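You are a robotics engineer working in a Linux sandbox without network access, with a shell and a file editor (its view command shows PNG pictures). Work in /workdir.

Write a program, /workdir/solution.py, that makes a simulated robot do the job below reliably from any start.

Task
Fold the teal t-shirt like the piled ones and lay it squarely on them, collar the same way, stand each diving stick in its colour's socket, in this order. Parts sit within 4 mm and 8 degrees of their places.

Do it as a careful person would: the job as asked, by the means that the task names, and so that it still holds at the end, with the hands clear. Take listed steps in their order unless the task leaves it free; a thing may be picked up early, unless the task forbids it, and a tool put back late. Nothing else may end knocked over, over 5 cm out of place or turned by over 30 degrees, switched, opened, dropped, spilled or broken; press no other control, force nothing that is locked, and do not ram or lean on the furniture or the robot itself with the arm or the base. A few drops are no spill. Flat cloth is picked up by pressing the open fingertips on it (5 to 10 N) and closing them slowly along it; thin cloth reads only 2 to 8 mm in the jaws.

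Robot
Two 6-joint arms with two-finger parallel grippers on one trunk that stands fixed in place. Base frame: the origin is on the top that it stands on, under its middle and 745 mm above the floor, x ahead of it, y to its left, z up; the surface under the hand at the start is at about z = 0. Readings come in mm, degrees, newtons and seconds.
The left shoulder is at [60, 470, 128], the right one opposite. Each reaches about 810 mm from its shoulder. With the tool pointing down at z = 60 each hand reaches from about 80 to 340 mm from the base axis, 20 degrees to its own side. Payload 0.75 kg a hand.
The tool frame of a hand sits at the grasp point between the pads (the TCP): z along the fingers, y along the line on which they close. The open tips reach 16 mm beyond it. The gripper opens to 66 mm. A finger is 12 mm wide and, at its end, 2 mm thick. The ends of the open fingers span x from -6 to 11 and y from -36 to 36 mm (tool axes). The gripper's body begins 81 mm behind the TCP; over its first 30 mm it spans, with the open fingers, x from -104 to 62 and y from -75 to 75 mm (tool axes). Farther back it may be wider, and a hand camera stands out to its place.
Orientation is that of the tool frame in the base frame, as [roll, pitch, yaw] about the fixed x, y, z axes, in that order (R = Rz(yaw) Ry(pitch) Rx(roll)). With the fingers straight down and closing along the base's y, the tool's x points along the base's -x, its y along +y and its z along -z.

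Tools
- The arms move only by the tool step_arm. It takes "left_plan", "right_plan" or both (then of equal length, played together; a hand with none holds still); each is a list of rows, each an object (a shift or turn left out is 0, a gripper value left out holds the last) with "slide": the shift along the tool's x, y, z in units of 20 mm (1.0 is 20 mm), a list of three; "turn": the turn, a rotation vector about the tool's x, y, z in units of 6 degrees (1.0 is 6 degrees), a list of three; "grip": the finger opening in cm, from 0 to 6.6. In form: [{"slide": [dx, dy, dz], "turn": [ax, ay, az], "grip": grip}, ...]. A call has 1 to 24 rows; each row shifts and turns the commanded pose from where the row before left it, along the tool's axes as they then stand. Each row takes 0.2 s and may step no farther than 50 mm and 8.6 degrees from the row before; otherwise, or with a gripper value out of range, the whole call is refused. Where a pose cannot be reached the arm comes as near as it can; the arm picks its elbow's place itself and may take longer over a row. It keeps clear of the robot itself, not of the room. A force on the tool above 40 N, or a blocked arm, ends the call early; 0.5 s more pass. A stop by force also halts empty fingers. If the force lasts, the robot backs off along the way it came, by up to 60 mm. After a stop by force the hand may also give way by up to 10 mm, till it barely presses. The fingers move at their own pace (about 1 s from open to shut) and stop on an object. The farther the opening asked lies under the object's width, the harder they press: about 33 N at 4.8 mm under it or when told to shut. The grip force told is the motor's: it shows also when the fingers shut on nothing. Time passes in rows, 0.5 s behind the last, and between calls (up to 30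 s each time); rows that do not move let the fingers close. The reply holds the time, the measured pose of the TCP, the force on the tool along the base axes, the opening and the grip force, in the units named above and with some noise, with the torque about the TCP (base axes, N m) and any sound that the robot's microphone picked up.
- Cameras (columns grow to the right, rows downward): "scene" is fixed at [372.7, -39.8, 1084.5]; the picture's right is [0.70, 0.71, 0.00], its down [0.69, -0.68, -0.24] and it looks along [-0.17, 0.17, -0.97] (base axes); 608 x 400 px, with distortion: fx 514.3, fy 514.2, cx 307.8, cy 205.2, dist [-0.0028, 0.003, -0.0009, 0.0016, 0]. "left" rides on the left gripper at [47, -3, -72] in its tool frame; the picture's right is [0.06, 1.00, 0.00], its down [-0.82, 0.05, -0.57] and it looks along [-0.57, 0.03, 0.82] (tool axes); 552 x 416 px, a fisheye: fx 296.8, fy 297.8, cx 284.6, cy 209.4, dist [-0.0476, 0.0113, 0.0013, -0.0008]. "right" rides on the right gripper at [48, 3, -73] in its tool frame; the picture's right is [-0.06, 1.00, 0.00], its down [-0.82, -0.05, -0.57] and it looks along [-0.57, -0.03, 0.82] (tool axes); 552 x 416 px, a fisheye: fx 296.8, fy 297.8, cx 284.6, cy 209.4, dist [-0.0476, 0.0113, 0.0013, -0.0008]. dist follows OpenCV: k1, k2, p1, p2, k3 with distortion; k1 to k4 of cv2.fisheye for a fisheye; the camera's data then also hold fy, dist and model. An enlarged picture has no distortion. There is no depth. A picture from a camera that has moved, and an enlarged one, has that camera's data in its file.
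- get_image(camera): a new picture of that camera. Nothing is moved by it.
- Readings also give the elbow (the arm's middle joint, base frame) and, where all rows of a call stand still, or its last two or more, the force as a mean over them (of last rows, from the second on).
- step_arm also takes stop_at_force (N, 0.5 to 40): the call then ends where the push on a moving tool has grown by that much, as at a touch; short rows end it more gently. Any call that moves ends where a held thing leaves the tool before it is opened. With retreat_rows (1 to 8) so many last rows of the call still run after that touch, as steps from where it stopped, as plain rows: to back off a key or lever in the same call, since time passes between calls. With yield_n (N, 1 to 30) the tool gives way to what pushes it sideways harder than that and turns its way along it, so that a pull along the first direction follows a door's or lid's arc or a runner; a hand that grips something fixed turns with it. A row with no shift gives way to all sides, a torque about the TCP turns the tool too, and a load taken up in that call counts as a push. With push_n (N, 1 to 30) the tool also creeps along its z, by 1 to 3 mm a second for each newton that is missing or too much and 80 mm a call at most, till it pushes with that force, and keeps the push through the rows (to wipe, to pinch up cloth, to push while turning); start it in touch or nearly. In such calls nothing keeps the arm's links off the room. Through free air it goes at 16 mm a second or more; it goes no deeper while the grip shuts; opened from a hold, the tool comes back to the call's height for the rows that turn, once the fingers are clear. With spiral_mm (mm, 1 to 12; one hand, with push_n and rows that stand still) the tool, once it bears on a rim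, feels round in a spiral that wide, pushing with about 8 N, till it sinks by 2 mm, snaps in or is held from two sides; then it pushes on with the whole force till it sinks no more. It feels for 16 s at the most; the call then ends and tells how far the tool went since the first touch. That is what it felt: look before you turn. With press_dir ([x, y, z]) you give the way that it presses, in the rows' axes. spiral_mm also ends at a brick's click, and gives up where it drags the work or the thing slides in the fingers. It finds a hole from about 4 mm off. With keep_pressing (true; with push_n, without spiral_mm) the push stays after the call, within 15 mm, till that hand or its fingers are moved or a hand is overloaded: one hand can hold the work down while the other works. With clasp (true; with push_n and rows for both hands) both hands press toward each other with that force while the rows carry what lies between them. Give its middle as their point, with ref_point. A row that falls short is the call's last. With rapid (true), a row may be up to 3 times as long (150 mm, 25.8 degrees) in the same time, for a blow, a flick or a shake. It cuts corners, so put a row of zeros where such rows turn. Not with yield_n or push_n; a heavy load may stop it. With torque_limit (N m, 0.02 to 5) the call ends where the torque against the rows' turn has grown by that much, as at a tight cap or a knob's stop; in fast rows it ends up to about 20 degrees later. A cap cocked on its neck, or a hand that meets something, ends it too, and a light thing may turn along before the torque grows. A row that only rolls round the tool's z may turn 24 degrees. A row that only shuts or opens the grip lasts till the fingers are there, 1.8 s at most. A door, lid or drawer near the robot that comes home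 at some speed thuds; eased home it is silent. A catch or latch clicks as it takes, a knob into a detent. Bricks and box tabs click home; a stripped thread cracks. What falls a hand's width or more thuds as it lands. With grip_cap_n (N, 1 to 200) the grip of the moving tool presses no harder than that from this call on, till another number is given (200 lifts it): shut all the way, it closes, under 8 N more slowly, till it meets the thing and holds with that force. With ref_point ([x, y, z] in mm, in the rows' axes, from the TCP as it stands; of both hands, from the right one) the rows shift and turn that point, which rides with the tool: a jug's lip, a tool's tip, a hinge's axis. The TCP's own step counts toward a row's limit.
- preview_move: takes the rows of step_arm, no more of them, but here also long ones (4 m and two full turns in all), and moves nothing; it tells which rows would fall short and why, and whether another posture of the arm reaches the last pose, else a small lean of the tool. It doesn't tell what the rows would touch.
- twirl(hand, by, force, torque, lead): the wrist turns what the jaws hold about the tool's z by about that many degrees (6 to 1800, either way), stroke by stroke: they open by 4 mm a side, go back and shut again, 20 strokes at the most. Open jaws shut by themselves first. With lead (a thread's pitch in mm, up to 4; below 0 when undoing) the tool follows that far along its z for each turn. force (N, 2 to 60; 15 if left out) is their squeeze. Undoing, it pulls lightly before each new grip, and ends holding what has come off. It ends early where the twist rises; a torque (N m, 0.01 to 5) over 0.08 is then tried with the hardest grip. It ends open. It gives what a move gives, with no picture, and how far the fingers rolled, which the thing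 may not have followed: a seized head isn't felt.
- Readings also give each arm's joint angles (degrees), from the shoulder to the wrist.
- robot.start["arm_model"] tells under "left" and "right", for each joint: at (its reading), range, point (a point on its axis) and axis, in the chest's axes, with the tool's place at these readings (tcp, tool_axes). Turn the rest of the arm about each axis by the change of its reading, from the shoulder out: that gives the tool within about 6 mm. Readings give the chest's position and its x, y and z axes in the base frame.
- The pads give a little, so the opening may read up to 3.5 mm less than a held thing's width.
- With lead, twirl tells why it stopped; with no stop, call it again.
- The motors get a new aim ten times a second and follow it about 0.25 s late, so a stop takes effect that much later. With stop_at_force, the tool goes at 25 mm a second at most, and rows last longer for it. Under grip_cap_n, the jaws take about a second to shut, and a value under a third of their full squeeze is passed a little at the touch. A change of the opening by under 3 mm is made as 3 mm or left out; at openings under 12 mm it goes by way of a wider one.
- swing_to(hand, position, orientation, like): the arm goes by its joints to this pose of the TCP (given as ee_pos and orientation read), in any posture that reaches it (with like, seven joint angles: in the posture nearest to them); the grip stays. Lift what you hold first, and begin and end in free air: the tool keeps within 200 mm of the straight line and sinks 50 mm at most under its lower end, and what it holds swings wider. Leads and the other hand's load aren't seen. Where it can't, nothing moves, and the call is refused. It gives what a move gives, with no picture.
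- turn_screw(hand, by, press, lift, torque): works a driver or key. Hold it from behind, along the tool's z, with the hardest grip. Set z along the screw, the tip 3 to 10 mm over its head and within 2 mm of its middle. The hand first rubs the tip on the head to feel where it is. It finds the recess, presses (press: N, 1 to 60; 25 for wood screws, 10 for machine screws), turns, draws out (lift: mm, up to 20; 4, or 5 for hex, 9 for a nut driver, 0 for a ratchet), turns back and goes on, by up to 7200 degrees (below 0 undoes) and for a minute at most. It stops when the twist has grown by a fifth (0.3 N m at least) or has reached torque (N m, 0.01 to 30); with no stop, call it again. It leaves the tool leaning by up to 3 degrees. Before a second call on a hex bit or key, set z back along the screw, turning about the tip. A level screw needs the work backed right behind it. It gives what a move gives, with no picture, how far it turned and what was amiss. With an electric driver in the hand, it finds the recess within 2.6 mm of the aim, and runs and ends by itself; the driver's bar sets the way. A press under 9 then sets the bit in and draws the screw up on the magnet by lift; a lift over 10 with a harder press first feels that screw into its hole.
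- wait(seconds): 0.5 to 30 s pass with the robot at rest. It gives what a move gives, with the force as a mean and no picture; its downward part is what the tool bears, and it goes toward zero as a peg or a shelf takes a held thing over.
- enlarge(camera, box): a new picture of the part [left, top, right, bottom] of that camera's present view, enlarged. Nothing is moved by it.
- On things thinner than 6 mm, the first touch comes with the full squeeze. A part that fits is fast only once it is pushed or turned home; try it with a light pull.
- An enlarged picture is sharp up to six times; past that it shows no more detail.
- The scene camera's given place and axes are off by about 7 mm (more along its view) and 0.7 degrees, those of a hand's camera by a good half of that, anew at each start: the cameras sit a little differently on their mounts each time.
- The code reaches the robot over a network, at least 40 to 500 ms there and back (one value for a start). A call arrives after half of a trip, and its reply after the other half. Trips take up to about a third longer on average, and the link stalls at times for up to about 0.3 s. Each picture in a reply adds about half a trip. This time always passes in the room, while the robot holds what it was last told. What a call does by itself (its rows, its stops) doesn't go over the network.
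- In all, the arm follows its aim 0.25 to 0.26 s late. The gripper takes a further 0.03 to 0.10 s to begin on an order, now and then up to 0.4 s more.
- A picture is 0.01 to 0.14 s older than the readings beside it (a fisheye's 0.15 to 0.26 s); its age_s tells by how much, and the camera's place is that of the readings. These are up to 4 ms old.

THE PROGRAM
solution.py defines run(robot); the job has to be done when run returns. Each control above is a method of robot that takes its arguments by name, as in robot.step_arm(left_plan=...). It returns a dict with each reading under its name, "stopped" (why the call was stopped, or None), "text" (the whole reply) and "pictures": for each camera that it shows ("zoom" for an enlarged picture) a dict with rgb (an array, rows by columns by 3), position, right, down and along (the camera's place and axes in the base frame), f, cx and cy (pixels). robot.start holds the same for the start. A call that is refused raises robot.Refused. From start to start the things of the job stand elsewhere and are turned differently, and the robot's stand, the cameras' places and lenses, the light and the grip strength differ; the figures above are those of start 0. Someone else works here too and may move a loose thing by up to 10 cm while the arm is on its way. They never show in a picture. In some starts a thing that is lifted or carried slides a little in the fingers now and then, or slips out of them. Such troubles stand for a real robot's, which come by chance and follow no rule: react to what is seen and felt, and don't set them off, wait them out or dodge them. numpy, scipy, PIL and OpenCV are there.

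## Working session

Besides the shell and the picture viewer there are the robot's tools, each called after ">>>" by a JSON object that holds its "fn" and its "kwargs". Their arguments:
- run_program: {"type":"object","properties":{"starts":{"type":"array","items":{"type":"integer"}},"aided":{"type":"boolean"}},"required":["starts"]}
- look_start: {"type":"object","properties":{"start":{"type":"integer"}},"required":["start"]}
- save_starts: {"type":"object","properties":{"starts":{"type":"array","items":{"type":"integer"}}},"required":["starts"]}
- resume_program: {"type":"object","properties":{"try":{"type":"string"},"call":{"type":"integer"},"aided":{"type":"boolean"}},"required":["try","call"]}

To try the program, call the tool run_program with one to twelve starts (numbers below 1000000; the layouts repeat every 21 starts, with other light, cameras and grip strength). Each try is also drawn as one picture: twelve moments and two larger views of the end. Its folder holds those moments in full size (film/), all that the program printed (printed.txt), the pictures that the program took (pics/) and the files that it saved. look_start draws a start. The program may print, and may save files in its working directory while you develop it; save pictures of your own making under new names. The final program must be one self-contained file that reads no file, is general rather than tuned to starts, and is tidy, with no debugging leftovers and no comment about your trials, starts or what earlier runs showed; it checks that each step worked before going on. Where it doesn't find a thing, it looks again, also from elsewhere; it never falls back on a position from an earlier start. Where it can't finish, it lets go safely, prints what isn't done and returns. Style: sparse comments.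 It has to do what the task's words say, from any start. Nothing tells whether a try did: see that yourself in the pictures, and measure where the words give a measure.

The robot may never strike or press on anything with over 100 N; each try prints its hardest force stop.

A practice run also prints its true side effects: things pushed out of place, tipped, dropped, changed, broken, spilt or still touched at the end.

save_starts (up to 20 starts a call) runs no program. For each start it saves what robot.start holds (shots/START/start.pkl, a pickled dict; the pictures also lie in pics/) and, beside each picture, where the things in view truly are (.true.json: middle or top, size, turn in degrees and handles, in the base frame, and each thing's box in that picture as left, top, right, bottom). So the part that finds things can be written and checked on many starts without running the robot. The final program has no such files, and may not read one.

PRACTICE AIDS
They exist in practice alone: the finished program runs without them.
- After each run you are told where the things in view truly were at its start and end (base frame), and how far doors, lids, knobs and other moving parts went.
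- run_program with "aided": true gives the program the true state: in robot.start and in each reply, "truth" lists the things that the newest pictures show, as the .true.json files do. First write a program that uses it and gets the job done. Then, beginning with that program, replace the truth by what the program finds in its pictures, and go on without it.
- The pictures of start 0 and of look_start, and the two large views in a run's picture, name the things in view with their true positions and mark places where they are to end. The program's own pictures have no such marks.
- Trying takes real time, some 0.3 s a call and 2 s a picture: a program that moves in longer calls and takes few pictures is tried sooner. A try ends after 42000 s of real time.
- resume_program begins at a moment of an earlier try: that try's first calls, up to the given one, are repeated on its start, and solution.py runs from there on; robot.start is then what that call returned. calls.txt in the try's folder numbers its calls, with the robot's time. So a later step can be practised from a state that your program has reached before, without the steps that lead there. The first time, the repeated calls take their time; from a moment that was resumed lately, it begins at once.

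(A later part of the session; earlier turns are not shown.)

```bash
cd /workdir/dev; cat src/f_sticks.py; cat src/z_main.py; cat build.py
```

```text
# ---------------------------------------------------------------- standing the sticks

GRIP_FROM_MIDDLE, STICK_OPENING, BORE = 42.0, 36.0, 10.6


def column(p, top, radius):
    return [vec(*(p[:2] + radius * bearing(a)), z) for z in np.arange(top, 0, -18) for a in range(0, 360, 60)]


def socket_mouth(view, colour, near, radius=45):
    """Middle of the coloured ring round a socket's empty bore; None if no such ring is near."""
    grid = Grid(near - radius, near + radius, 0.5)
    mask = coloured(view.top(grid, SOCKET_TOP)[0], colour, 0.75).astype(np.float32)
    r = np.hypot(*np.mgrid[-20:20.1:0.5, -20:20.1:0.5])
    rim, bore, beyond = (r > BORE) & (r < BORE + 3), r < BORE, (r > 18) & (r < 20)
    kernel = rim / rim.sum() - bore / bore.sum() - 0.2 * beyond / beyond.sum()
    fit = cv2.filter2D(mask, -1, kernel.astype(np.float32), borderType=cv2.BORDER_CONSTANT)
    socket_mouth.fit = fit.max()  #D
    best = grid.xy.reshape(-1, 2)[fit.argmax()]
    return grid.xy[(fit > fit.max() - 0.04) & (norm(grid.xy - best, axis=2) < 5)].mean(0) if fit.max() > 0.42 else None


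def end_of_stick(view, rim, outward):
    """Line of sight to the edge of a held stick's end, looked for round the place rim; None if it is not clear."""
    eye = view.pose()[0]
    across = unit(np.cross(outward, rim - eye))
    ahead = unit(np.cross(rim - eye, across))
    t, u = np.mgrid[-15:11:0.25, -20:20:0.25]
    rgb = view.sample(rim + t[..., None] * ahead + u[..., None] * across)[0]
    inner = (abs(t + 7.5) < 4.5) & (abs(u) < 4)
    inner &= np.ptp(rgb, axis=2) >= np.median(np.ptp(rgb[inner], axis=1))
    hue, saturation, _ = cv2.cvtColor(np.median(rgb[inner], 0)[None, None], cv2.COLOR_RGB2HSV)[0, 0]
    hsv = cv2.cvtColor(rgb, cv2.COLOR_RGB2HSV)
    like = (abs(wrap(hsv[..., 0] - hue)) < 18 - 11 * saturation) & (hsv[..., 1] > 0.6 * saturation) & (abs(u) < 16)
    like = cv2.morphologyEx(cv2.medianBlur(like.astype(np.uint8), 7), cv2.MORPH_OPEN, np.ones((1, 17)))
    labels = cv2.connectedComponents(cv2.morphologyEx(like, cv2.MORPH_CLOSE, np.ones((11, 1))))[1]
    body = labels == 1 + np.bincount(labels[inner], minlength=2)[1:].argmax()
    end_of_stick.dbg = (rgb, body)  #D
    end = t[body].max(initial=-15)
    if saturation < 0.2 or not -10 < end < 9 or not (body & (t < end - 4)).any():
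        return None
    return unit(rim + ahead * end + across * u[body & (abs(t - end + 4) < 2)].mean() - eye)


def stick_in_hand(view, foot, axis):
    """Foot and direction of the held stick, fitted to where its two ends show in the picture."""
    eye = view.pose()[0]
    across = unit(np.cross(axis, eye - foot))
    basis, lever = vec(axis, np.cross(across, axis), across), STICK_LENGTH / 2 + GRIP_FROM_MIDDLE

    def placed(x):
        lean = unit(axis + x[3:] * (0.06, 0.035) @ basis[1:])
        return foot + axis * lever + x[:3] * (6, 2.5, 2) @ basis - lean * lever, lean

    def rims(x):
        end, lean = placed(x)
        return end + basis[1] * STICK_AXIS, end + lean * STICK_LENGTH - basis[1] * STICK_AXIS

    rays = [end_of_stick(view, rim, axis * sign) for rim, sign in zip(rims(np.zeros(5)), (-1, 1))]
    stick_in_hand.ends = [ray is not None for ray in rays]  #D
    stick_in_hand.dbg = [(end_of_stick(view, rim, axis * sign), end_of_stick.dbg)[1] for rim, sign in zip(rims(np.zeros(5)), (-1, 1))]  #D
    fit = least_squares(lambda x: np.hstack([x] + [np.cross(rim - eye, ray) / 0.5 for rim, ray in zip(rims(x), rays)
                                                   if ray is not None]), np.zeros(5))
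    return placed(fit.x)


class StickJob:
    """What is known of the sticks and their sockets, and the steps to stand them."""

    def __init__(self, rig, marks, pile):
        self.rig, self.arm, self.pile = rig, rig.arms["left"], pile
        self.holes = {c: p[:2] for (kind, c), p in marks.items() if kind == "socket"}
        self.lying = {c: (p[:2], vec(0, 1)) for (kind, c), p in marks.items() if kind == "stick"}
        self.standing = set()

    def obstacles(self, but):
        points = column(self.arm.shoulder, 130, 75) + column(vec(0, 0), 500, 25)
        for colour, p in self.holes.items():
            points += column(p, SOCKET_TOP, 15) + (column(p, STICK_LENGTH + 6, 9) if colour in self.standing else [])
        for colour, (p, along) in self.lying.items():
            points += [at(p + along * s + left_of(along) * w, z) for s in range(-60, 61, 12)
                       for w, z in ((-9, 8), (0, 16), (9, 8)) if colour != but]
        if self.pile is not None:
            points += [at(self.pile.place(s, w), PILE_TOP + 30) for s in np.linspace(0, PILE_LENGTH, 9)
                       for w in np.linspace(-PILE_WIDTH / 2, PILE_WIDTH / 2, 7)]
        return vec(points)

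    def note_sticks(self, view):
        lying = {c: stick for c, stick in lying_sticks(view).items() if c not in self.standing}
        self.lying.update(lying)
        return lying

    def note_sockets(self, seen):
        """The stand is rigid, so the sockets out of sight move with those that were seen."""
        both = [c for c in seen if c in self.holes]
        if both:
            old, new = (vec([places[c] for c in both]) @ (1, 1j) for places in (self.holes, seen))
            twist = np.angle(np.vdot(old - old.mean(), new - new.mean())) if len(both) > 1 else 0.0
            for colour, p in self.holes.items():
                moved = (complex(*p) - old.mean()) * np.exp(1j * twist) + new.mean()
                self.holes[colour] = vec(moved.real, moved.imag)
        self.holes.update(seen)

    def mouths(self, view, radius):
        seen = {c: socket_mouth(view, c, self.holes.get(c, self.stand()), radius) for c in STICKS if c not in self.standing}
        return {c: p for c, p in seen.items() if p is not None}

    def stand(self):
        return np.mean(list(self.holes.values()), 0) if self.holes else vec(270, 350)

    def find_socket(self, colour):
        for roll, shift in ((0, (0, 0)), (60, (0, 0)), (0, (60, 0)), (0, (0, -110)), (0, (0, 110)), (0, (-60, 0))):
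            view = look_at(self.rig, "left", at(self.holes.get(colour, self.stand()) + shift, SOCKET_TOP), 290,
                           roll=roll, lowest=200)
            seen = self.mouths(view, 150) if view is not None else {}
            self.note_sockets(seen)
            if colour in seen:
                return True
        return False

    def find_stick(self, colour):
        """Look at a lying stick from above, searching the table if it is not where it was."""
        spots = [self.lying[colour][0]] * 2 if colour in self.lying else []
        spots += [self.stand() + (90, 0), (420, 330), (420, 130), (280, 520), (400, -30), (200, 250), (400, -200)]
        for i, spot in enumerate(spots):
            for _ in range(2):
                view = look_at(self.rig, "left", at(spot, STICK_AXIS), 270 if i < 2 else 340, roll=50 * (i == 1), lowest=180)
                if view is None or colour not in self.note_sticks(view):
                    break
                if norm(self.lying[colour][0] - spot) < 70:
                    return True
                spot = self.lying[colour][0]
        return False

    def upright(self, colour, held, foot, points):
        """Clearance and tool frame of the best way to stand the held stick in its socket."""
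        best = (-np.inf, None)
        for azimuth in range(-180, 180, 10):
            frame = spin("z", azimuth) @ held
            low, high = ((at(self.holes[colour], z) - frame @ foot, frame) for z in (4, 150))
            if self.arm.easy(low, 10) and self.arm.easy(high, 10):
                q = self.arm.inverse(low)
                score = min(clearance(low, points, STICK_OPENING), 20) - np.abs(q[[3, 5]]).sum() / 60
                best = max(best, (score, frame), key=lambda option: option[0])
        return best

    def plan(self, colour):
        """Grasp near one end with the fingers leaning along the stick, so that they lean when it stands too."""
        middle, along = self.lying[colour]
        points, options = self.obstacles(colour), []
        for top, dip in itertools.product((along, -along), (45, 55, 65, 75)):
            pose = by_tips(at(middle + top * (GRIP_FROM_MIDDLE - 5), 5), aim(heading(-top), dip))
            if self.arm.easy(pose, 10) and self.arm.easy((pose[0] + UP * 60, pose[1]), 10):
                foot = pose[1].T @ (at(middle - top * STICK_LENGTH / 2, STICK_AXIS) - pose[0])
                score, _ = self.upright(colour, aim(0, dip + 90), foot, points)
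                options.append((min(score, clearance(pose, points, STICK_OPENING)) - (dip - 45) / 5, top, pose))
        self.rig.log('plan', colour, [round(o[0]) if np.isfinite(o[0]) else None for o in options])  #D
        best = max(options, key=lambda option: option[0], default=[-np.inf])
        return best[1:] if np.isfinite(best[0]) else None

    def holding(self):
        return 10 < self.rig.width("left") < 24

    def pick(self, colour):
        """Returns the held stick's foot and direction in the tool's axes; None if it was not taken."""
        rig, plan = self.rig, self.plan(colour)
        if plan is None:
            return None
        top, (p, frame) = plan
        rig.move(left=[(at(p, 190), frame, STICK_OPENING), (p + UP * 14, frame)])
        rig.settle(2.5, 2, left=(p + UP * 14, frame))
        rig.state('over', ['left'])  #D
        for _ in range(3):
            rig.step({"left": [row()] * 7}, push_n=6, press_dir=(frame.T @ -UP).tolist())
            rig.state('touch', ['left'])  #D
            if rig.tips("left")[2] < 12:
                break
        rig.grip(["left"], 0, 1)
        rig.state('shut', ['left'])  #D
        p, frame = rig.pose("left")
        level = unit(np.cross(frame[:, 1], UP))
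        axis = frame.T @ level * np.sign(level[:2] @ top)
        foot = frame.T @ (at(self.lying[colour][0] - top * STICK_LENGTH / 2, rig.tips("left")[2] + 1) - p) * [1, 0, 1]
        if not self.holding():
            rig.grip(["left"], STICK_OPENING, 1)
        rig.move(left=(at(p, 170), frame))
        rig.state('lifted', ['left'])  #D
        return (foot, axis) if self.holding() else None

    def hover(self, colour, foot, axis):
        """Hold the stick upright beside its socket and see where both are. Returns the tool's frame, foot and axis."""
        rig = self.rig
        for _ in range(3):
            side = unit(vec(0, 1, 0) - axis * axis[1])
            frame = self.upright(colour, vec(np.cross(side, axis), side, axis), foot, self.obstacles(colour))[1]
            if frame is None:
                break
            here, aside = rig.pose("left"), unit(frame[:2] @ (vec(-47, 0, 72) + foot)) * 17
            goal = at(self.holes[colour] + aside, 142) - frame @ foot, frame
            rig.move(left=[(at(here[0], max(here[0][2], 250)), here[1]), (goal[0] + UP * 15, frame), goal])
            rig.settle(4, 2, left=goal)
            rig.state('high', ['left'])  #D
            if not self.holding():
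                break
            view, (p, now) = rig.look("left"), rig.pose("left")
            end, lean = stick_in_hand(view, p + now @ foot, now @ axis)
            rig.log('  in hand', end - p - now @ foot, np.degrees(norm(lean - now @ axis)), stick_in_hand.ends)  #D
            foot, axis = now.T @ (end - p), now.T @ lean
            mouth = socket_mouth(view, colour, self.holes[colour])
            rig.log('  mouth', None if mouth is None else mouth - self.holes[colour], socket_mouth.fit)  #D
            if mouth is None:
                if not self.find_socket(colour):
                    break
                continue
            shift = norm(mouth - self.holes[colour])
            self.note_sockets({colour: mouth})
            if shift < 10:
                return turned(np.degrees(np.cross(frame @ axis, UP))) @ frame, foot, axis
        return None, foot, axis

    def insert(self, colour, foot, axis):
        rig = self.rig
        for _ in range(3):
            frame, foot, axis = self.hover(colour, foot, axis)
            if frame is None:
                break
            sight = frame @ (foot - (47, 0, -72))
            sight, across = sight / -sight[2], unit(np.cross(sight, UP))
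            for shift in (0 * UP, 0 * UP, np.cross(across, UP) * 3, np.cross(across, UP) * -3, across * 3, across * -3):
                goal = at(self.holes[colour], SOCKET_TOP + 8) + shift - frame @ foot, frame
                rig.move(left=(goal[0] + UP * 6, frame))
                rig.settle(1.0, 3, left=goal)
                self.log_hover(colour, goal, foot)  #D
                height = self.press(frame, foot)
                if not self.holding():
                    return False
                if height < 17:
                    p, now = rig.pose("left")
                    rig.grip(["left"], STICK_OPENING, 1)
                    rig.move(left=[(p - now[:, 2] * 40 + UP * 10, now), (at(p - now[:, 2] * 50, 220), now)])
                    return True
                if height < SOCKET_TOP - 9:
                    break
                foot = foot + frame.T @ sight * np.clip(height - SOCKET_TOP, -8, 8)
            rig.move(left=(rig.pose("left")[0] + UP * 60, frame))
        self.lay_down(colour, foot, axis)
        return False

    def log_hover(self, colour, goal, foot):  #D
        rig = self.rig  #D
        if not rig.truth: return  #D
        rig.look('left')  #D
        SOCK = {'purple': (-50, -25), 'green': (-50, 25), 'pink': (0, -25), 'yellow': (0, 25), 'blue': (50, -25), 'red': (50, 25)}  #D
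        st, t = rig.truth['diving stick stand'], rig.truth[colour + ' diving stick']  #D
        p, now = rig.pose('left')  #D
        rig.log('  low', 'off', (p + now @ foot) - at(self.holes[colour], SOCKET_TOP), 'TRUE', t['centre'][:2] - vec(st['centre'][:2]) - spin('z', wrap(st['yaw'], 90))[:2, :2] @ SOCK[colour], t['foot_top_z'][0] - 36, 'tilt', t['tilt'], 'cam', unit((now @ (vec(47, 0, -72) - foot))[:2]))  #D

    def press(self, frame, foot):
        """Press the held stick gently down till it sinks no more; returns the height of its foot."""
        height = np.inf
        for _ in range(5):
            self.rig.step({"left": [row()] * 8}, push_n=5, press_dir=(frame.T @ -UP).tolist())
            p, now = self.rig.pose("left")
            before, height = height, (p + now @ foot)[2]
            self.rig.log('  pressed', height, self.rig.force('left'), self.rig.width('left'))  #D
            if height < 9 or height > before - 2:
                break
        return height

    def lay_down(self, colour, foot, axis):
        """Put a stick that is still in the hand back where it lay."""
        rig = self.rig
        plan = self.plan(colour) if self.holding() else None
        if plan is not None:
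            p, frame = plan[1]
            here = rig.pose("left")
            rig.move(left=[(at(here[0], 260), here[1]), (at(p, 200), frame), (p + UP * 25, frame)])
            rig.step({"left": [row()] * 12}, push_n=3, press_dir=(frame.T @ -UP).tolist())
            rig.grip(["left"], STICK_OPENING, 1)
            rig.move(left=(at(p, 190), frame))

    def check(self):
        """Forget the sticks whose tops do not show above their sockets."""
        unseen = set(self.standing)
        for roll in (0, 60, -60):
            view = look_at(self.rig, "left", at(self.stand(), 100), 230, roll=roll, lowest=220) if unseen else None
            for colour in list(unseen) if view is not None else []:
                rgb, _ = view.top(Grid(self.holes[colour] - 12, self.holes[colour] + 12, 1), STICK_LENGTH + 6)
                self.rig.log('check', colour, coloured(rgb, colour, 0.75).mean() * 100)  #D
                if coloured(rgb, colour, 0.75).mean() > 0.2:
                    unseen.remove(colour)
        self.standing -= unseen

    def run(self):
        for _ in range(4):
            for colour in ("pink", "yellow", "green", "purple", "red", "blue"):
                if colour in self.standing or (colour not in self.holes and not self.find_socket(colour)):
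                    continue
                held = self.pick(colour) if self.find_stick(colour) else None
                if held is not None and self.insert(colour, *held):
                    self.standing.add(colour)
                    self.lying.pop(colour)
            self.check()
            if len(self.standing) == len(STICKS):
                return
            if time.time() - self.rig.t0 > 8500: break  #D
        raise Trouble("not standing in their sockets: the " + ", ".join(set(STICKS) - self.standing) + " stick")


# ---------------------------------------------------------------- the job

def stand_clear(rig):
    """Open the fingers and take both hands out of the way."""
    for hand in ("right", "left"):
        p, frame = rig.pose(hand)
        if rig.width(hand) < 30:
            rig.grip([hand], 40, 1)
        rig.move(**{hand: [(at(p, max(p[2], 240)), frame), park(rig, hand)]})


def run(robot):
    rig, marks, shirt = Rig(robot), {}, None
    V.update(VARIANTS.get(int(os.getcwd().split('start')[-1]) % 21, {})); rig.log(V)  #D
    for part in ("t-shirt", "diving sticks"):
        try:
            marks = marks or calibrate(rig)
            if part == "t-shirt":
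                shirt = ShirtJob(rig, marks)
                shirt.run()
            else:
                StickJob(rig, marks, shirt and shirt.pile).run()
        except (Trouble, robot.Refused) as trouble:
            rig.log('TROUBLE', trouble)  #D
            print(f"Not done ({part}): {trouble}")
        except Exception as e:  #D
            import traceback; rig.log(traceback.format_exc()); print('EXC', repr(e)[:100], [(x.name, x.lineno) for x in traceback.extract_tb(e.__traceback__)][-2:])  #D
        stand_clear(rig)
    rig.log('END', [(n, t.get('centre'), t.get('tilt')) for n, t in rig.truth.items()])  #D


VARIANTS = {k: dict(shift=s, opening=o, reclose=r, drape=d, order=z) for k, (s, o, r, d, z) in {  #D
    1: (1, 32, True, 'plain', 'hem'), 2: (0, 32, False, 'long', 'hem'), 6: (1, 32, False, 'sway', 'sleeve'),  #D
    9: (0, 40, True, 'plain', 'hem'), 10: (1, 26, True, 'long', 'sleeve'), 14: (0, 32, False, 'sway', 'hem'),  #D
    16: (1, 40, False, 'plain', 'sleeve'), 18: (0, 26, True, 'long', 'hem'), 19: (1, 32, True, 'sway', 'hem'),  #D
    17: (0, 32, False, 'plain', 'sleeve'), 3: (1, 32, False, 'long', 'hem'), 12: (0, 32, True, 'sway', 'hem')}.items()}  #D
"""build.py [final] : joins src/*.py into solution.py; lines tagged #D are for development, #F for the final file"""
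import sys,glob,re
final='final' in sys.argv; extra=[a for a in sys.argv[1:] if a.endswith('.py')]
src=''.join(open(f).read() for f in sorted(glob.glob('/workdir/dev/src/*.py'))+extra)
out=[]
for l in src.split('\n'):
    if l.endswith('#D'):
        if not final: out.append(l)
    elif l.endswith('#F'):
        if final: out.append(l[:-2].rstrip())
    else: out.append(l)
txt='\n'.join(out)
if final: txt=re.sub(r'\n{3,}(?=[ ]+\S)','\n\n',re.sub(r'\n{4,}','\n\n\n',txt))
open('/workdir/solution.py','w').write(txt)
if not final: open('/workdir/dev/sol.py','w').write(txt)
```

```bash
cd /workdir/dev; cat t_flat.py; cat sv.py; cat seq.py; sed -n 1,200p fake3.py
```

```text
import sys,glob; sys.path.insert(0,'/workdir/dev')
from sv import *
def samples(runs=('012','013'),lo=100000):
    out=[]
    for r in runs:
        for f in sorted(glob.glob(f'/workdir/runs/{r}_start*/s*.pkl')):
            d=read(f)
            if d[2] and cv2.contourArea(d[1].astype(np.float32))>lo and not (out and norm(vec(out[-1][1]['neck'])-d[2]['neck'])<2): out.append((f,d[2]))
    return out
if __name__=='__main__':
    im=np.full((1000,1120,3),255,np.uint8); S=samples(); print(len(S))
    for f,t in S:
        b=blob(f); c=vec(t['own_corners'])[:,:2]; n=vec(t['neck'][:2]); m=(c[0]+c[1])/2; F=Frame(n,heading(n-m))
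        p=F.local(b.outline); print(f[-18:-4],round(norm(n-m)),round(wrap(heading(c[1]-c[0])-90-F.angle)),round(norm(c[0]-c[1])),n,round(b.area/1000),end=' | ')
        if '013' in f:
            for s,w in p: cv2.circle(im,(int(560+w*2),int(900+s*2)),1,(200,60,0) if F.place(s,w)[0]<550 else (0,0,255),-1)
    for g in range(-450,51,50): cv2.line(im,(0,900+g*2),(1119,900+g*2),(200,200,200)); cv2.putText(im,str(g),(2,898+g*2),0,.5,(0,0,0))
    for g in range(-250,251,50): cv2.line(im,(560+g*2,0),(560+g*2,999),(200,200,200)); cv2.putText(im,str(g),(562+g*2,995),0,.5,(0,0,0))
    cv2.imwrite('/tmp/a.png',im)
"""sv.py OUT COLS W files(sNNN.pkl) : tile surveys with truth"""
import sys,pickle; sys.path.insert(0,'/workdir/dev')
from sol import *
from vt import tile
def read(f):
    d=pickle.load(open(f,'rb')); rgb=d[0]
    if rgb.shape[0]<DESK.shape[0]: rgb=np.pad(rgb,((DESK.shape[0]-rgb.shape[0],0),(0,0),(0,0)))
    return (rgb,)+tuple(d[1:])
def blob(f):
    rgb,o,t,z=read(f)[:4]; b=Blob(o,rgb.astype(np.float32),np.ones(DESK.shape,bool)); b.truth=t; return b
def draw(f,marks=(),R=290,lines=()):
    rgb,o,t,z=read(f)[:4]; S=2
    im=cv2.resize(np.clip(rgb[...,::-1]*1.35,0,255).astype(np.uint8),None,fx=S,fy=S,interpolation=cv2.INTER_CUBIC)
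    if t:
        for q,col in zip(t['own_corners']+[t['neck']],[(255,0,0),(255,255,255),(0,255,0),(0,255,255),(0,0,255)]): cv2.circle(im,tuple(map(int,DESK.pixels(q)*S)),6,col,2)
    px=lambda q:(((vec(q)[...,:2]-DESK.low)/DESK.step)[...,::-1]*S).round().astype(np.int32)
    for q in marks: cv2.drawMarker(im,tuple(map(int,px(q))),(255,0,255),0,14,2)
    for l in lines: cv2.polylines(im,[px(l)],False,(0,255,255),1)
    c=DESK.pixels((o.max(0)+o.min(0))/2)*S; im=np.pad(im,((R,R),(R,R),(0,0)))[c[1]:c[1]+2*R,c[0]:c[0]+2*R].copy()
    cv2.putText(im,f.split('start')[-1][:-4]+' '+str(o.mean(0).round().astype(int)),(5,25),0,.9,(0,0,255),2); return im
if __name__=='__main__':
    cv2.imwrite(sys.argv[1],tile([draw(f) for f in sys.argv[4:]],int(sys.argv[2]),int(sys.argv[3])))
"""seq.py OUT RUN W N from_tag starts.. : per start one row with the N shirt surveys from the one just before the first from_tag on"""
import sys,re; sys.path.insert(0,'/workdir/dev')
from sv import *
out,run,W,N,tag=sys.argv[1:6]; ims=[]; R=int(os.environ.get('R',290))
for k in sys.argv[6:]:
    d=f'/workdir/runs/{run}_start{k}'; L=open(d+'/log.txt').read().split('\n'); fs=[]; on=False
    for i,l in enumerate(L):
        if '] survey' in l and '] pile' not in L[i+1]:
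            f=f'{d}/s{int(l[1:].split()[0]):03d}.pkl'; fs=fs+[f] if on else [f]
        if re.search(tag,l): on=True
    fs=fs[:int(N)] if on else []
    ims+=[draw(f,R=R) for f in fs]+[np.zeros((2*R,2*R,3),np.uint8)]*(int(N)-len(fs))
cv2.imwrite(out,tile(ims,int(N),int(W)))
"""fake3.py K.. : dry run of the whole job with a staged polygon for the cloth"""
import sys,os,inspect; sys.path.insert(0,'/workdir/dev')
import sol; from sol import *
from fake2 import Fake
def go(k):
    d=f'/tmp/fake_start{k}'; os.system(f'rm -rf {d}'); os.makedirs(d); os.chdir(d); f=Fake(k); f.start['truth']=[]
    t=f.T['teal t-shirt']; c=vec(t['centre'][:2]); F=Frame(c,heading(vec(t['neck'][:2])-c))
    f.poly=F.places([(135,0),(60,80),(-60,100),(-120,60),(-120,-30),(-60,-80),(70,-70)]); f.cloth=lambda s:s.poly; f.folds=0
    sym=lambda h:h+[(s,-w) for s,w in h[::-1]]; neck=[(410,47),(403,25),(400,0.1)]
    def release(self,hands,opening):
        st={x.function:x.frame for x in inspect.stack()}; job=st['run'].f_locals['shirt']
        if 'draw_out' in st: f.poly=job.bed.places([(15,0),(-200,65),(-410,75),(-440,-10),(-280,-55),(-275,-105),(-45,-50)])
        elif 'lay_by_diagonal' in st: f.poly=job.slant.places([(-22,0),(425,0),(440,170),(360,220),(330,160),(112,270)])
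        elif 'lay_by_hem' in st: f.poly=job.lane.places(sym([(0,150),(230,150),(221,192),(320,230),(368,140),(385,100)]+neck))
        elif 'fold_in' in st:
            f.folds+=1; hem=f.folds>=4 or (f.folds>=2 and V['order']=='hem'); sl=f.folds>=4 or (f.folds>=2 and not hem)
            if f.folds%2==0: f.poly=job.lane.places(sym([(0,82 if hem else 150)]+([(390,90)] if sl else [(230,150),(221,192),(320,230),(368,140),(385,100)])+neck))
        elif 'fold_half' in st: f.poly=job.lane.places(sym([(188,88),(390,90)]+neck))
        elif 'turn_onto_pile' in st: f.poly=job.pile.places([(410-s,w) for s,w in sym([(188,88),(390,90)]+neck)]); f.done=True
        old(self,hands,opening)
    Hands.release=release
    gi=f.get_image; f.get_image=lambda camera:{'pictures':gi(camera)['pictures']}
    if 'sticks' not in sys.argv: StickJob.run=lambda s:None
    else: ShirtJob.run=lambda s:None; f.cloth=None; ShirtJob.look=lambda s,x=None:type('B',(),{'views':[]})
    sol.run(f); print(k,'end',f.c['t'],getattr(f,'done',0),flush=True)
old=Hands.release
if __name__=='__main__':
    for k in [int(a) for a in sys.argv[1:] if a.isdigit()]: go(k)
```

```bash
cd /workdir/runs; ls | tr '\n' ' '; echo; grep -v "want\|shut\|hover\|plan\|pressed\|touch\|over \|lifted\|high\|in hand\|mouth\|low off\|check" 013_start65/log.txt | cut -c1-260 | head -90
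```

```text
002_start1 004_start15 005_start15 006_start15 006_start3 006_start4 007_start0 007_start11 007_start13 007_start15 007_start20 007_start4 007_start5 007_start7 007_start8 008_start0 008_start11 008_start13 008_start15 008_start20 009_start13 009_start14 009_start15 009_start4 009_start5 009_start7 010_start12 010_start26 010_start3 010_start8 011_start0 011_start12 011_start17 011_start20 011_start27 011_start3 012_start42 012_start45 012_start46 012_start47 012_start49 012_start50 012_start53 012_start54 012_start55 012_start57 012_start59 012_start62 013_start64 013_start65 013_start66 013_start69 013_start72 013_start73 013_start75 013_start77 013_start79 013_start80 013_start81 013_start82 014_start15 014_start20 
[0 t=0.0 r=0] {'shift': 0, 'opening': 32, 'reclose': False, 'drape': 'long', 'order': 'hem'}
[33 t=54.9 r=191] calibrated {'left': 57, 'right': 56} [1.7, -0.4, 0.8, -3.4, -1.0, 1.2, 1.5, -0.4, 0.7, -0.4, 0.4, 0.2] [1.0, 0.1, 0.3, -3.1, -0.0, 1.3, 0.1, -1.4, 2.5, 0.0, 0.0, 0.1] res 0.4
[33 t=54.9 r=191]   mark errors [[-1, -3, 1], [-2, 0, 3], [-2, -2, 1], [-2, -2, 1], [-1, -1, 3], [-2, -1, 5], [0, -5, 0], [-2, -5, 0], [-1, -4, 0], [-2, -6, 0], [-1, -4, 0], [-2, -6, 0]]
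[38 t=76.4 r=239] survey left 2 area 37940 cut 0
[38 t=76.4 r=239] pile [226.7, -55.9] -14.6 213.9 181.0 {'name': 'folded white t-shirt', 'centre': [228.0, -49.0, 31.0], 'size': [189.0, 229.0, 21.0], 'yaw': 76.0, 'tilt': 0, 'foot_top_z': [21.0, 42.0]}
[40 t=78.3 r=245] survey left 1 area 37960 cut 0
[40 t=78.3 r=245] pile [226.7, -55.8] -15.4 213.6 180.9 {'name': 'folded white t-shirt', 'centre': [228.0, -49.0, 31.0], 'size': [189.0, 229.0, 21.0], 'yaw': 76.0, 'tilt': 0, 'foot_top_z': [21.0, 42.0]}
[45 t=85.7 r=267] survey right 2 area 33552 cut 0
[45 t=85.7 r=267]    TRUE [[322, -392, 1], [364, -444, 1], [392, -476, 5], [264, -334, 1]] [359.0, -510.0, 1.0] {'top_z': 73.0, 'lies_open': 0.24}
[45 t=85.7 r=268] lane [170.0, -350.0] 21.0 edge 564.0 [-4, -20, -1, 47, 8, 3, 38, -23, 14, 36, 127, 56]
[45 t=85.7 r=268] bed [430.0, -130.0] 80.0 [55, 84, 80, 75, 84, 35, 43, 40]
[45 t=85.7 r=268] slant [200.0, -455.0] 55.0 [55, 56, 79, 51, 143, 99, 54, 117, 68, 32, 51]
[45 t=85.7 r=268] DRAW OUT [396.1, -527.2] -67.3 [np.float64(0.0), np.float64(0.0)] [np.float64(-0.107), np.float64(-0.162)]
[50 t=99.9 r=587] carried r:[378, -535, 487] F[4, 1, 5] w3.4 g24.2 
[51 t=103.9 r=771] carried r:[441, -132, 15] F[-8, -9, 1] w3.4 g24.5 
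[57 t=111.1 r=889] survey right 2 area 56724 cut 0
[57 t=111.1 r=889]    TRUE [[352, -546, 13], [388, -465, 3], [405, -252, 1], [445, -315, 1]] [473.0, -141.0, 2.0] {'top_z': 44.0, 'lies_open': 0.38}
[57 t=111.1 r=889] DIAGONAL [464.4, -106.7] [347.3, -548.8] 412.6
[65 t=131.3 r=1346] carried l:[225, 31, 316] F[6, -16, 10] w3.7 g4.8 r:[-17, -303, 329] F[2, -4, -8] w4.4 g6.4 
[66 t=134.3 r=1435] carried l:[399, -88, 80] F[-12, 16, -1] w3.7 g4.8 r:[177, -420, 79] F[0, 0, 6] w4.4 g5.6 
[66 t=134.3 r=1435]    goal [436.7, -117.0, 25.0] [200.0, -455.0, 25.0]
[76 t=148.1 r=1592] survey right 3 area 88148 cut 0
[76 t=148.1 r=1592]    TRUE [[217, -479, 8], [62, -232, 2], [299, 18, 48], [186, -140, 31]] [429.0, -111.0, 2.0] {'top_z': 55.0, 'lies_open': 0.58}
[76 t=148.1 r=1592] hem [[54.0, -233.0], [212.0, -481.0]] true [[62.0, -232.0], [217.0, -479.0]] depths [10.0, -2.0]
[76 t=148.1 r=1592] collar (array([425.62135096, -80.90866343]), 57.99908541920436, np.float64(402.39360771170556), np.float64(43.360087126641886)) 2.0 square 32.5 area 88148.0
[76 t=148.1 r=1592] HEM [54.0, -233.2] [212.1, -481.2] 294.2 half 133.1
[85 t=173.8 r=2005] carried l:[588, -56, 417] F[-10, 7, 2] w2.4 g20.0 r:[683, -287, 425] F[-9, -2, -4] w2.7 g14.7 
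[86 t=179.5 r=2134] carried l:[145, -221, 22] F[-3, 19, 2] w2.4 g20.6 r:[245, -466, 19] F[7, 2, 0] w2.7 g14.9 
[86 t=179.5 r=2134]    goal [141.0, -218.6, 22.0] [236.4, -467.1, 22.0]
[98 t=198.3 r=2268] survey right 4 area 134328 cut 0
[98 t=198.3 r=2268]    TRUE [[230, -487, 19], [133, -215, 6], [452, -91, 15], [575, -445, 5]] [567.0, -187.0, 1.0] {'top_z': 38.0, 'lies_open': 0.91}
[98 t=198.3 r=2268] hem [[130.0, -227.0], [230.0, -495.0]] true [[133.0, -215.0], [230.0, -487.0]] depths [-2.0, 6.0]
[98 t=198.3 r=2268] collar (array([ 565.59919981, -182.77666574]), 3.6343909556786116, np.float64(424.80789094707853), np.float64(24.79916022068312)) 1.3 square 20.4 area 134328.0
[98 t=198.3 r=2268]   body [168.2, -283.5] 14.2 reach 33.4
[98 t=198.3 r=2268] HEM [130.0, -226.7] [229.9, -495.3] 286.6 half 129.3
[107 t=223.3 r=2630] carried l:[593, -54, 414] F[-11, 12, -4] w2.4 g23.8 r:[686, -291, 416] F[-17, -3, -11] w3.1 g24.3 
[108 t=229.0 r=2756] carried l:[148, -224, 13] F[2, -17, -1] w2.4 g24.2 r:[243, -462, 19] F[7, 2, 0] w3.1 g24.2 
[108 t=229.0 r=2756]    goal [142.3, -222.1, 22.0] [235.0, -463.5, 22.0]
[120 t=248.3 r=2894] survey right 4 area 136008 cut 0
[120 t=248.3 r=2894]    TRUE [[218, -486, 13], [131, -200, 7], [467, -99, 12], [562, -464, 8]] [573.0, -206.0, -1.0] {'top_z': 22.0, 'lies_open': 0.91}
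[120 t=248.3 r=2894] hem [[128.0, -207.0], [218.0, -491.0]] true [[131.0, -200.0], [218.0, -486.0]] depths [-3.0, 4.0]
[120 t=248.3 r=2894] collar (array([ 570.39752185, -195.77045669]), -1.426679825074146, np.float64(425.87599181649324), np.float64(21.139493172504313)) 2.1 square 17.6 area 136008.0
[120 t=248.3 r=2894]   body [166.4, -266.0] 9.9 reach 22.2
[120 t=248.3 r=2894] AIDED BODY
[120 t=248.3 r=2894] FOLD 1 at -7.7 139.8 line 79.8 free 44.0
[125 t=257.6 r=3019] carried r:[175, -310, 25] F[6, 7, -1] w3.4 g14.8 
[125 t=257.6 r=3019]    goal [177.1, -309.9, 24.0]
[127 t=260.6 r=3065] FOLD -1 at -17.5 -139.3 line -80.2 free 43.1
[132 t=268.8 r=3187] carried r:[193, -386, 30] F[1, -1, 5] w2.7 g24.8 
[132 t=268.8 r=3187]    goal [192.5, -381.8, 24.0]
[139 t=276.8 r=3274] survey right 2 area 112960 cut 0
[139 t=276.8 r=3274]    TRUE [[178, -386, 29], [171, -319, 11], [456, -112, 13], [519, -479, 8]] [565.0, -223.0, 2.0] {'top_z': 34.0, 'lies_open': 0.75}
[139 t=276.8 r=3274]   follow [392.2, -2.4] -14.5 2.0
[139 t=276.8 r=3274]   sides [(75, -91), (91, -111), (105, -132), (118, -146), (131, -219), (155, -246), (172, -213), (168, -158), (89, -86)] s -39.6 400.5
[139 t=276.8 r=3274] FOLD 1 at 333.2 166.5 line 88.0 free 62.5
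[144 t=286.4 r=3430] carried r:[477, -211, 15] F[14, 8, -2] w3.4 g24.4 
[144 t=286.4 r=3430]    goal [485.6, -212.8, 24.0]
[147 t=290.6 r=3502] FOLD -1 at 260.1 -230.0 line -88.0 free 126.0
[152 t=300.9 r=3660] carried r:[414, -231, 25] F[1, 0, 4] w4.1 g4.3 
[152 t=300.9 r=3660]    goal [412.5, -225.6, 24.0]
[158 t=307.9 r=3734] survey right 2 area 77144 cut 0
[158 t=307.9 r=3734]    TRUE [[184, -373, 27], [188, -335, 18], [489, -206, 6], [422, -239, 33]] [564.0, -225.0, 2.0] {'top_z': 40.0, 'lies_open': 0.52}
[158 t=307.9 r=3734]   follow [407.2, -5.2] -14.8 2.2
[158 t=307.9 r=3734]   sides [(79, -88), (84, -96), (90, -102), (96, -102), (98, -97), (93, -94), (95, -92), (93, -89), (87, -86)] s -16.9 416.1
[158 t=307.9 r=3734] HALF 4.5 65.4 -2.0 to 360.5
[167 t=328.1 r=4101] carried l:[487, -173, 24] F[-13, 14, 6] w3.7 g7.6 r:[534, -296, 35] F[-13, -4, 0] w3.7 g9.0 
[167 t=328.1 r=4101]    goal [496.9, -171.9, 33.5] [541.0, -295.0, 33.5]
[173 t=338.6 r=4238] survey right 1 area 39768 cut 0
[173 t=338.6 r=4238]    TRUE [[545, -233, 6], [495, -183, 9], [488, -208, 5], [429, -240, 22]] [564.0, -225.0, 2.0] {'top_z': 43.0, 'lies_open': 0.27}
[173 t=338.6 r=4238]   follow [409.0, 0.6] -13.5 2.2
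[173 t=338.6 r=4238]   sides [(95, -103), (98, -105), (99, -101), (97, -95), (93, -85)] s 198.0 417.0
[176 t=344.1 r=4252] survey left 1 area 37912 cut 0
[176 t=344.1 r=4252] pile [226.8, -55.5] -14.7 214.1 181.4 {'name': 'folded white t-shirt', 'centre': [228.0, -49.0, 31.0], 'size': [189.0, 229.0, 21.0], 'yaw': 76.0, 'tilt': 0, 'foot_top_z': [21.0, 42.0]}
[177 t=346.9 r=4258] TRANSFER 220.6 82.7 -5.4
[186 t=371.2 r=4750] carried l:[143, 45, 275] F[4, -14, 5] w6.8 g7.0 r:[100, -113, 282] F[0, -1, 2] w6.8 g17.7 
[187 t=374.0 r=4849] carried l:[322, -3, 79] F[-8, 10, -1] w6.8 g6.8 r:[277, -163, 68] F[-5, -4, 3] w6.8 g17.6 
[187 t=374.0 r=4849]    goal [324.8, -1.4, 72.0] [282.7, -161.3, 72.0]
[193 t=384.2 r=5014] survey left 1 area 39856 cut 0
[193 t=384.2 r=5014] RESULT [149.5, -3.6] -5.0 200.1 201.4 s 36.1 260.2 w -119.6 108.3 collar [47.9, -2.4]
[193 t=384.2 r=5014]    TRUE {'name': 'teal t-shirt', 'centre': [265.0, -59.0, 58.0], 'corners': [[144.0, -134.0, 48.0], [311.0, -180.0, 70.0], [376.0, -9.0, 72.0], [199.0, 66.0, 49.0]], 'top_z': 90.0, 'own_corners': [[147.0, -116.0, 50.0], [220.0, 26.0, 52.0]
[251 t=474.9 r=5315]    nudged left [510.8, 61.5, 250.0] [510.8, 61.5, 250.0] 12.0
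[322 t=591.6 r=5718]    nudged left [466.3, 160.8, 190.0] [466.3, 160.8, 190.0] 12.0
[325 t=600.7 r=5738]    nudged left [464.7, 157.5, 170.0] [464.7, 157.5, 170.0] 8.0
[326 t=602.3 r=5743]    nudged left [464.6, 158.7, 250.0] [464.6, 158.7, 250.0] 16.0
[391 t=702.1 r=6155] END [('teal t-shirt', [265.0, -59.0, 58.0], None), ('red diving stick', [345.0, 260.0, 66.0], 180), ('yellow diving stick', [296.0, 258.0, 66.0], 0), ('green diving stick', [245.0, 258.0, 66.0], 0), ('blue diving stick', [345.0, 210.0, 66.
```

```bash
cd /workdir/runs/013_start65; ls . film | head -150 | tr '\n' ' '; grep "TRUE {" log.txt | cut -c1-900
```

```text
.: calls.txt film film.png log.txt pics printed.txt s038.pkl s040.pkl s045.pkl s057.pkl s076.pkl s098.pkl s120.pkl s139.pkl s158.pkl s173.pkl s176.pkl s193.pkl solution.py v003.pkl v005.pkl v007.pkl v009.pkl v011.pkl v013.pkl v015.pkl v017.pkl v021.pkl v023.pkl v025.pkl v027.pkl v029.pkl v031.pkl v033.pkl v036.pkl v038.pkl v040.pkl v043.pkl v045.pkl v047.pkl v055.pkl v057.pkl v059.pkl v061.pkl v072.pkl v074.pkl v076.pkl v078.pkl v080.pkl v092.pkl v094.pkl v096.pkl v098.pkl v100.pkl v102.pkl v114.pkl v116.pkl v118.pkl v120.pkl v122.pkl v129.pkl v137.pkl v139.pkl v141.pkl v149.pkl v156.pkl v158.pkl v160.pkl v162.pkl v173.pkl v176.pkl v179.pkl v181.pkl v193.pkl v197.pkl v206.pkl v211.pkl v218.pkl v224.pkl v231.pkl v238.pkl v245.pkl v254.pkl v257.pkl v264.pkl v272.pkl v277.pkl v284.pkl v290.pkl v297.pkl v304.pkl v312.pkl v315.pkl v322.pkl v329.pkl v334.pkl v340.pkl v347.pkl v354.pkl v361.pkl v368.pkl v378.pkl v383.pkl v389.pkl  film: 00_0s.png 01_25s.png 02_53s.png 03_106s.png 04_134s.png 05_174s.png 06_216s.png 07_270s.png 08_335s.png 09_468s.png 10_580s.png 11_702s.png [193 t=384.2 r=5014]    TRUE {'name': 'teal t-shirt', 'centre': [265.0, -59.0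, 58.0], 'corners': [[144.0, -134.0, 48.0], [311.0, -180.0, 70.0], [376.0, -9.0, 72.0], [199.0, 66.0, 49.0]], 'top_z': 90.0, 'own_corners': [[147.0, -116.0, 50.0], [220.0, 26.0, 52.0], [218.0, -23.0, 75.0], [250.0, -57.0, 61.0]], 'lies_open': 0.29, 'neck': [174.0, -31.0, 43.0]} {'name': 'folded white t-shirt', 'centre': [228.0, -50.0, 31.0], 'size': [189.0, 229.0, 21.0], 'yaw': 76.0, 'tilt': 0, 'foot_top_z': [21.0, 42.0]}
```

```bash
cd /workdir/dev; R=200 python seq.py /tmp/a.png 013 400 5 FOLD 65 69 81 66
```

```text
(no output)
```

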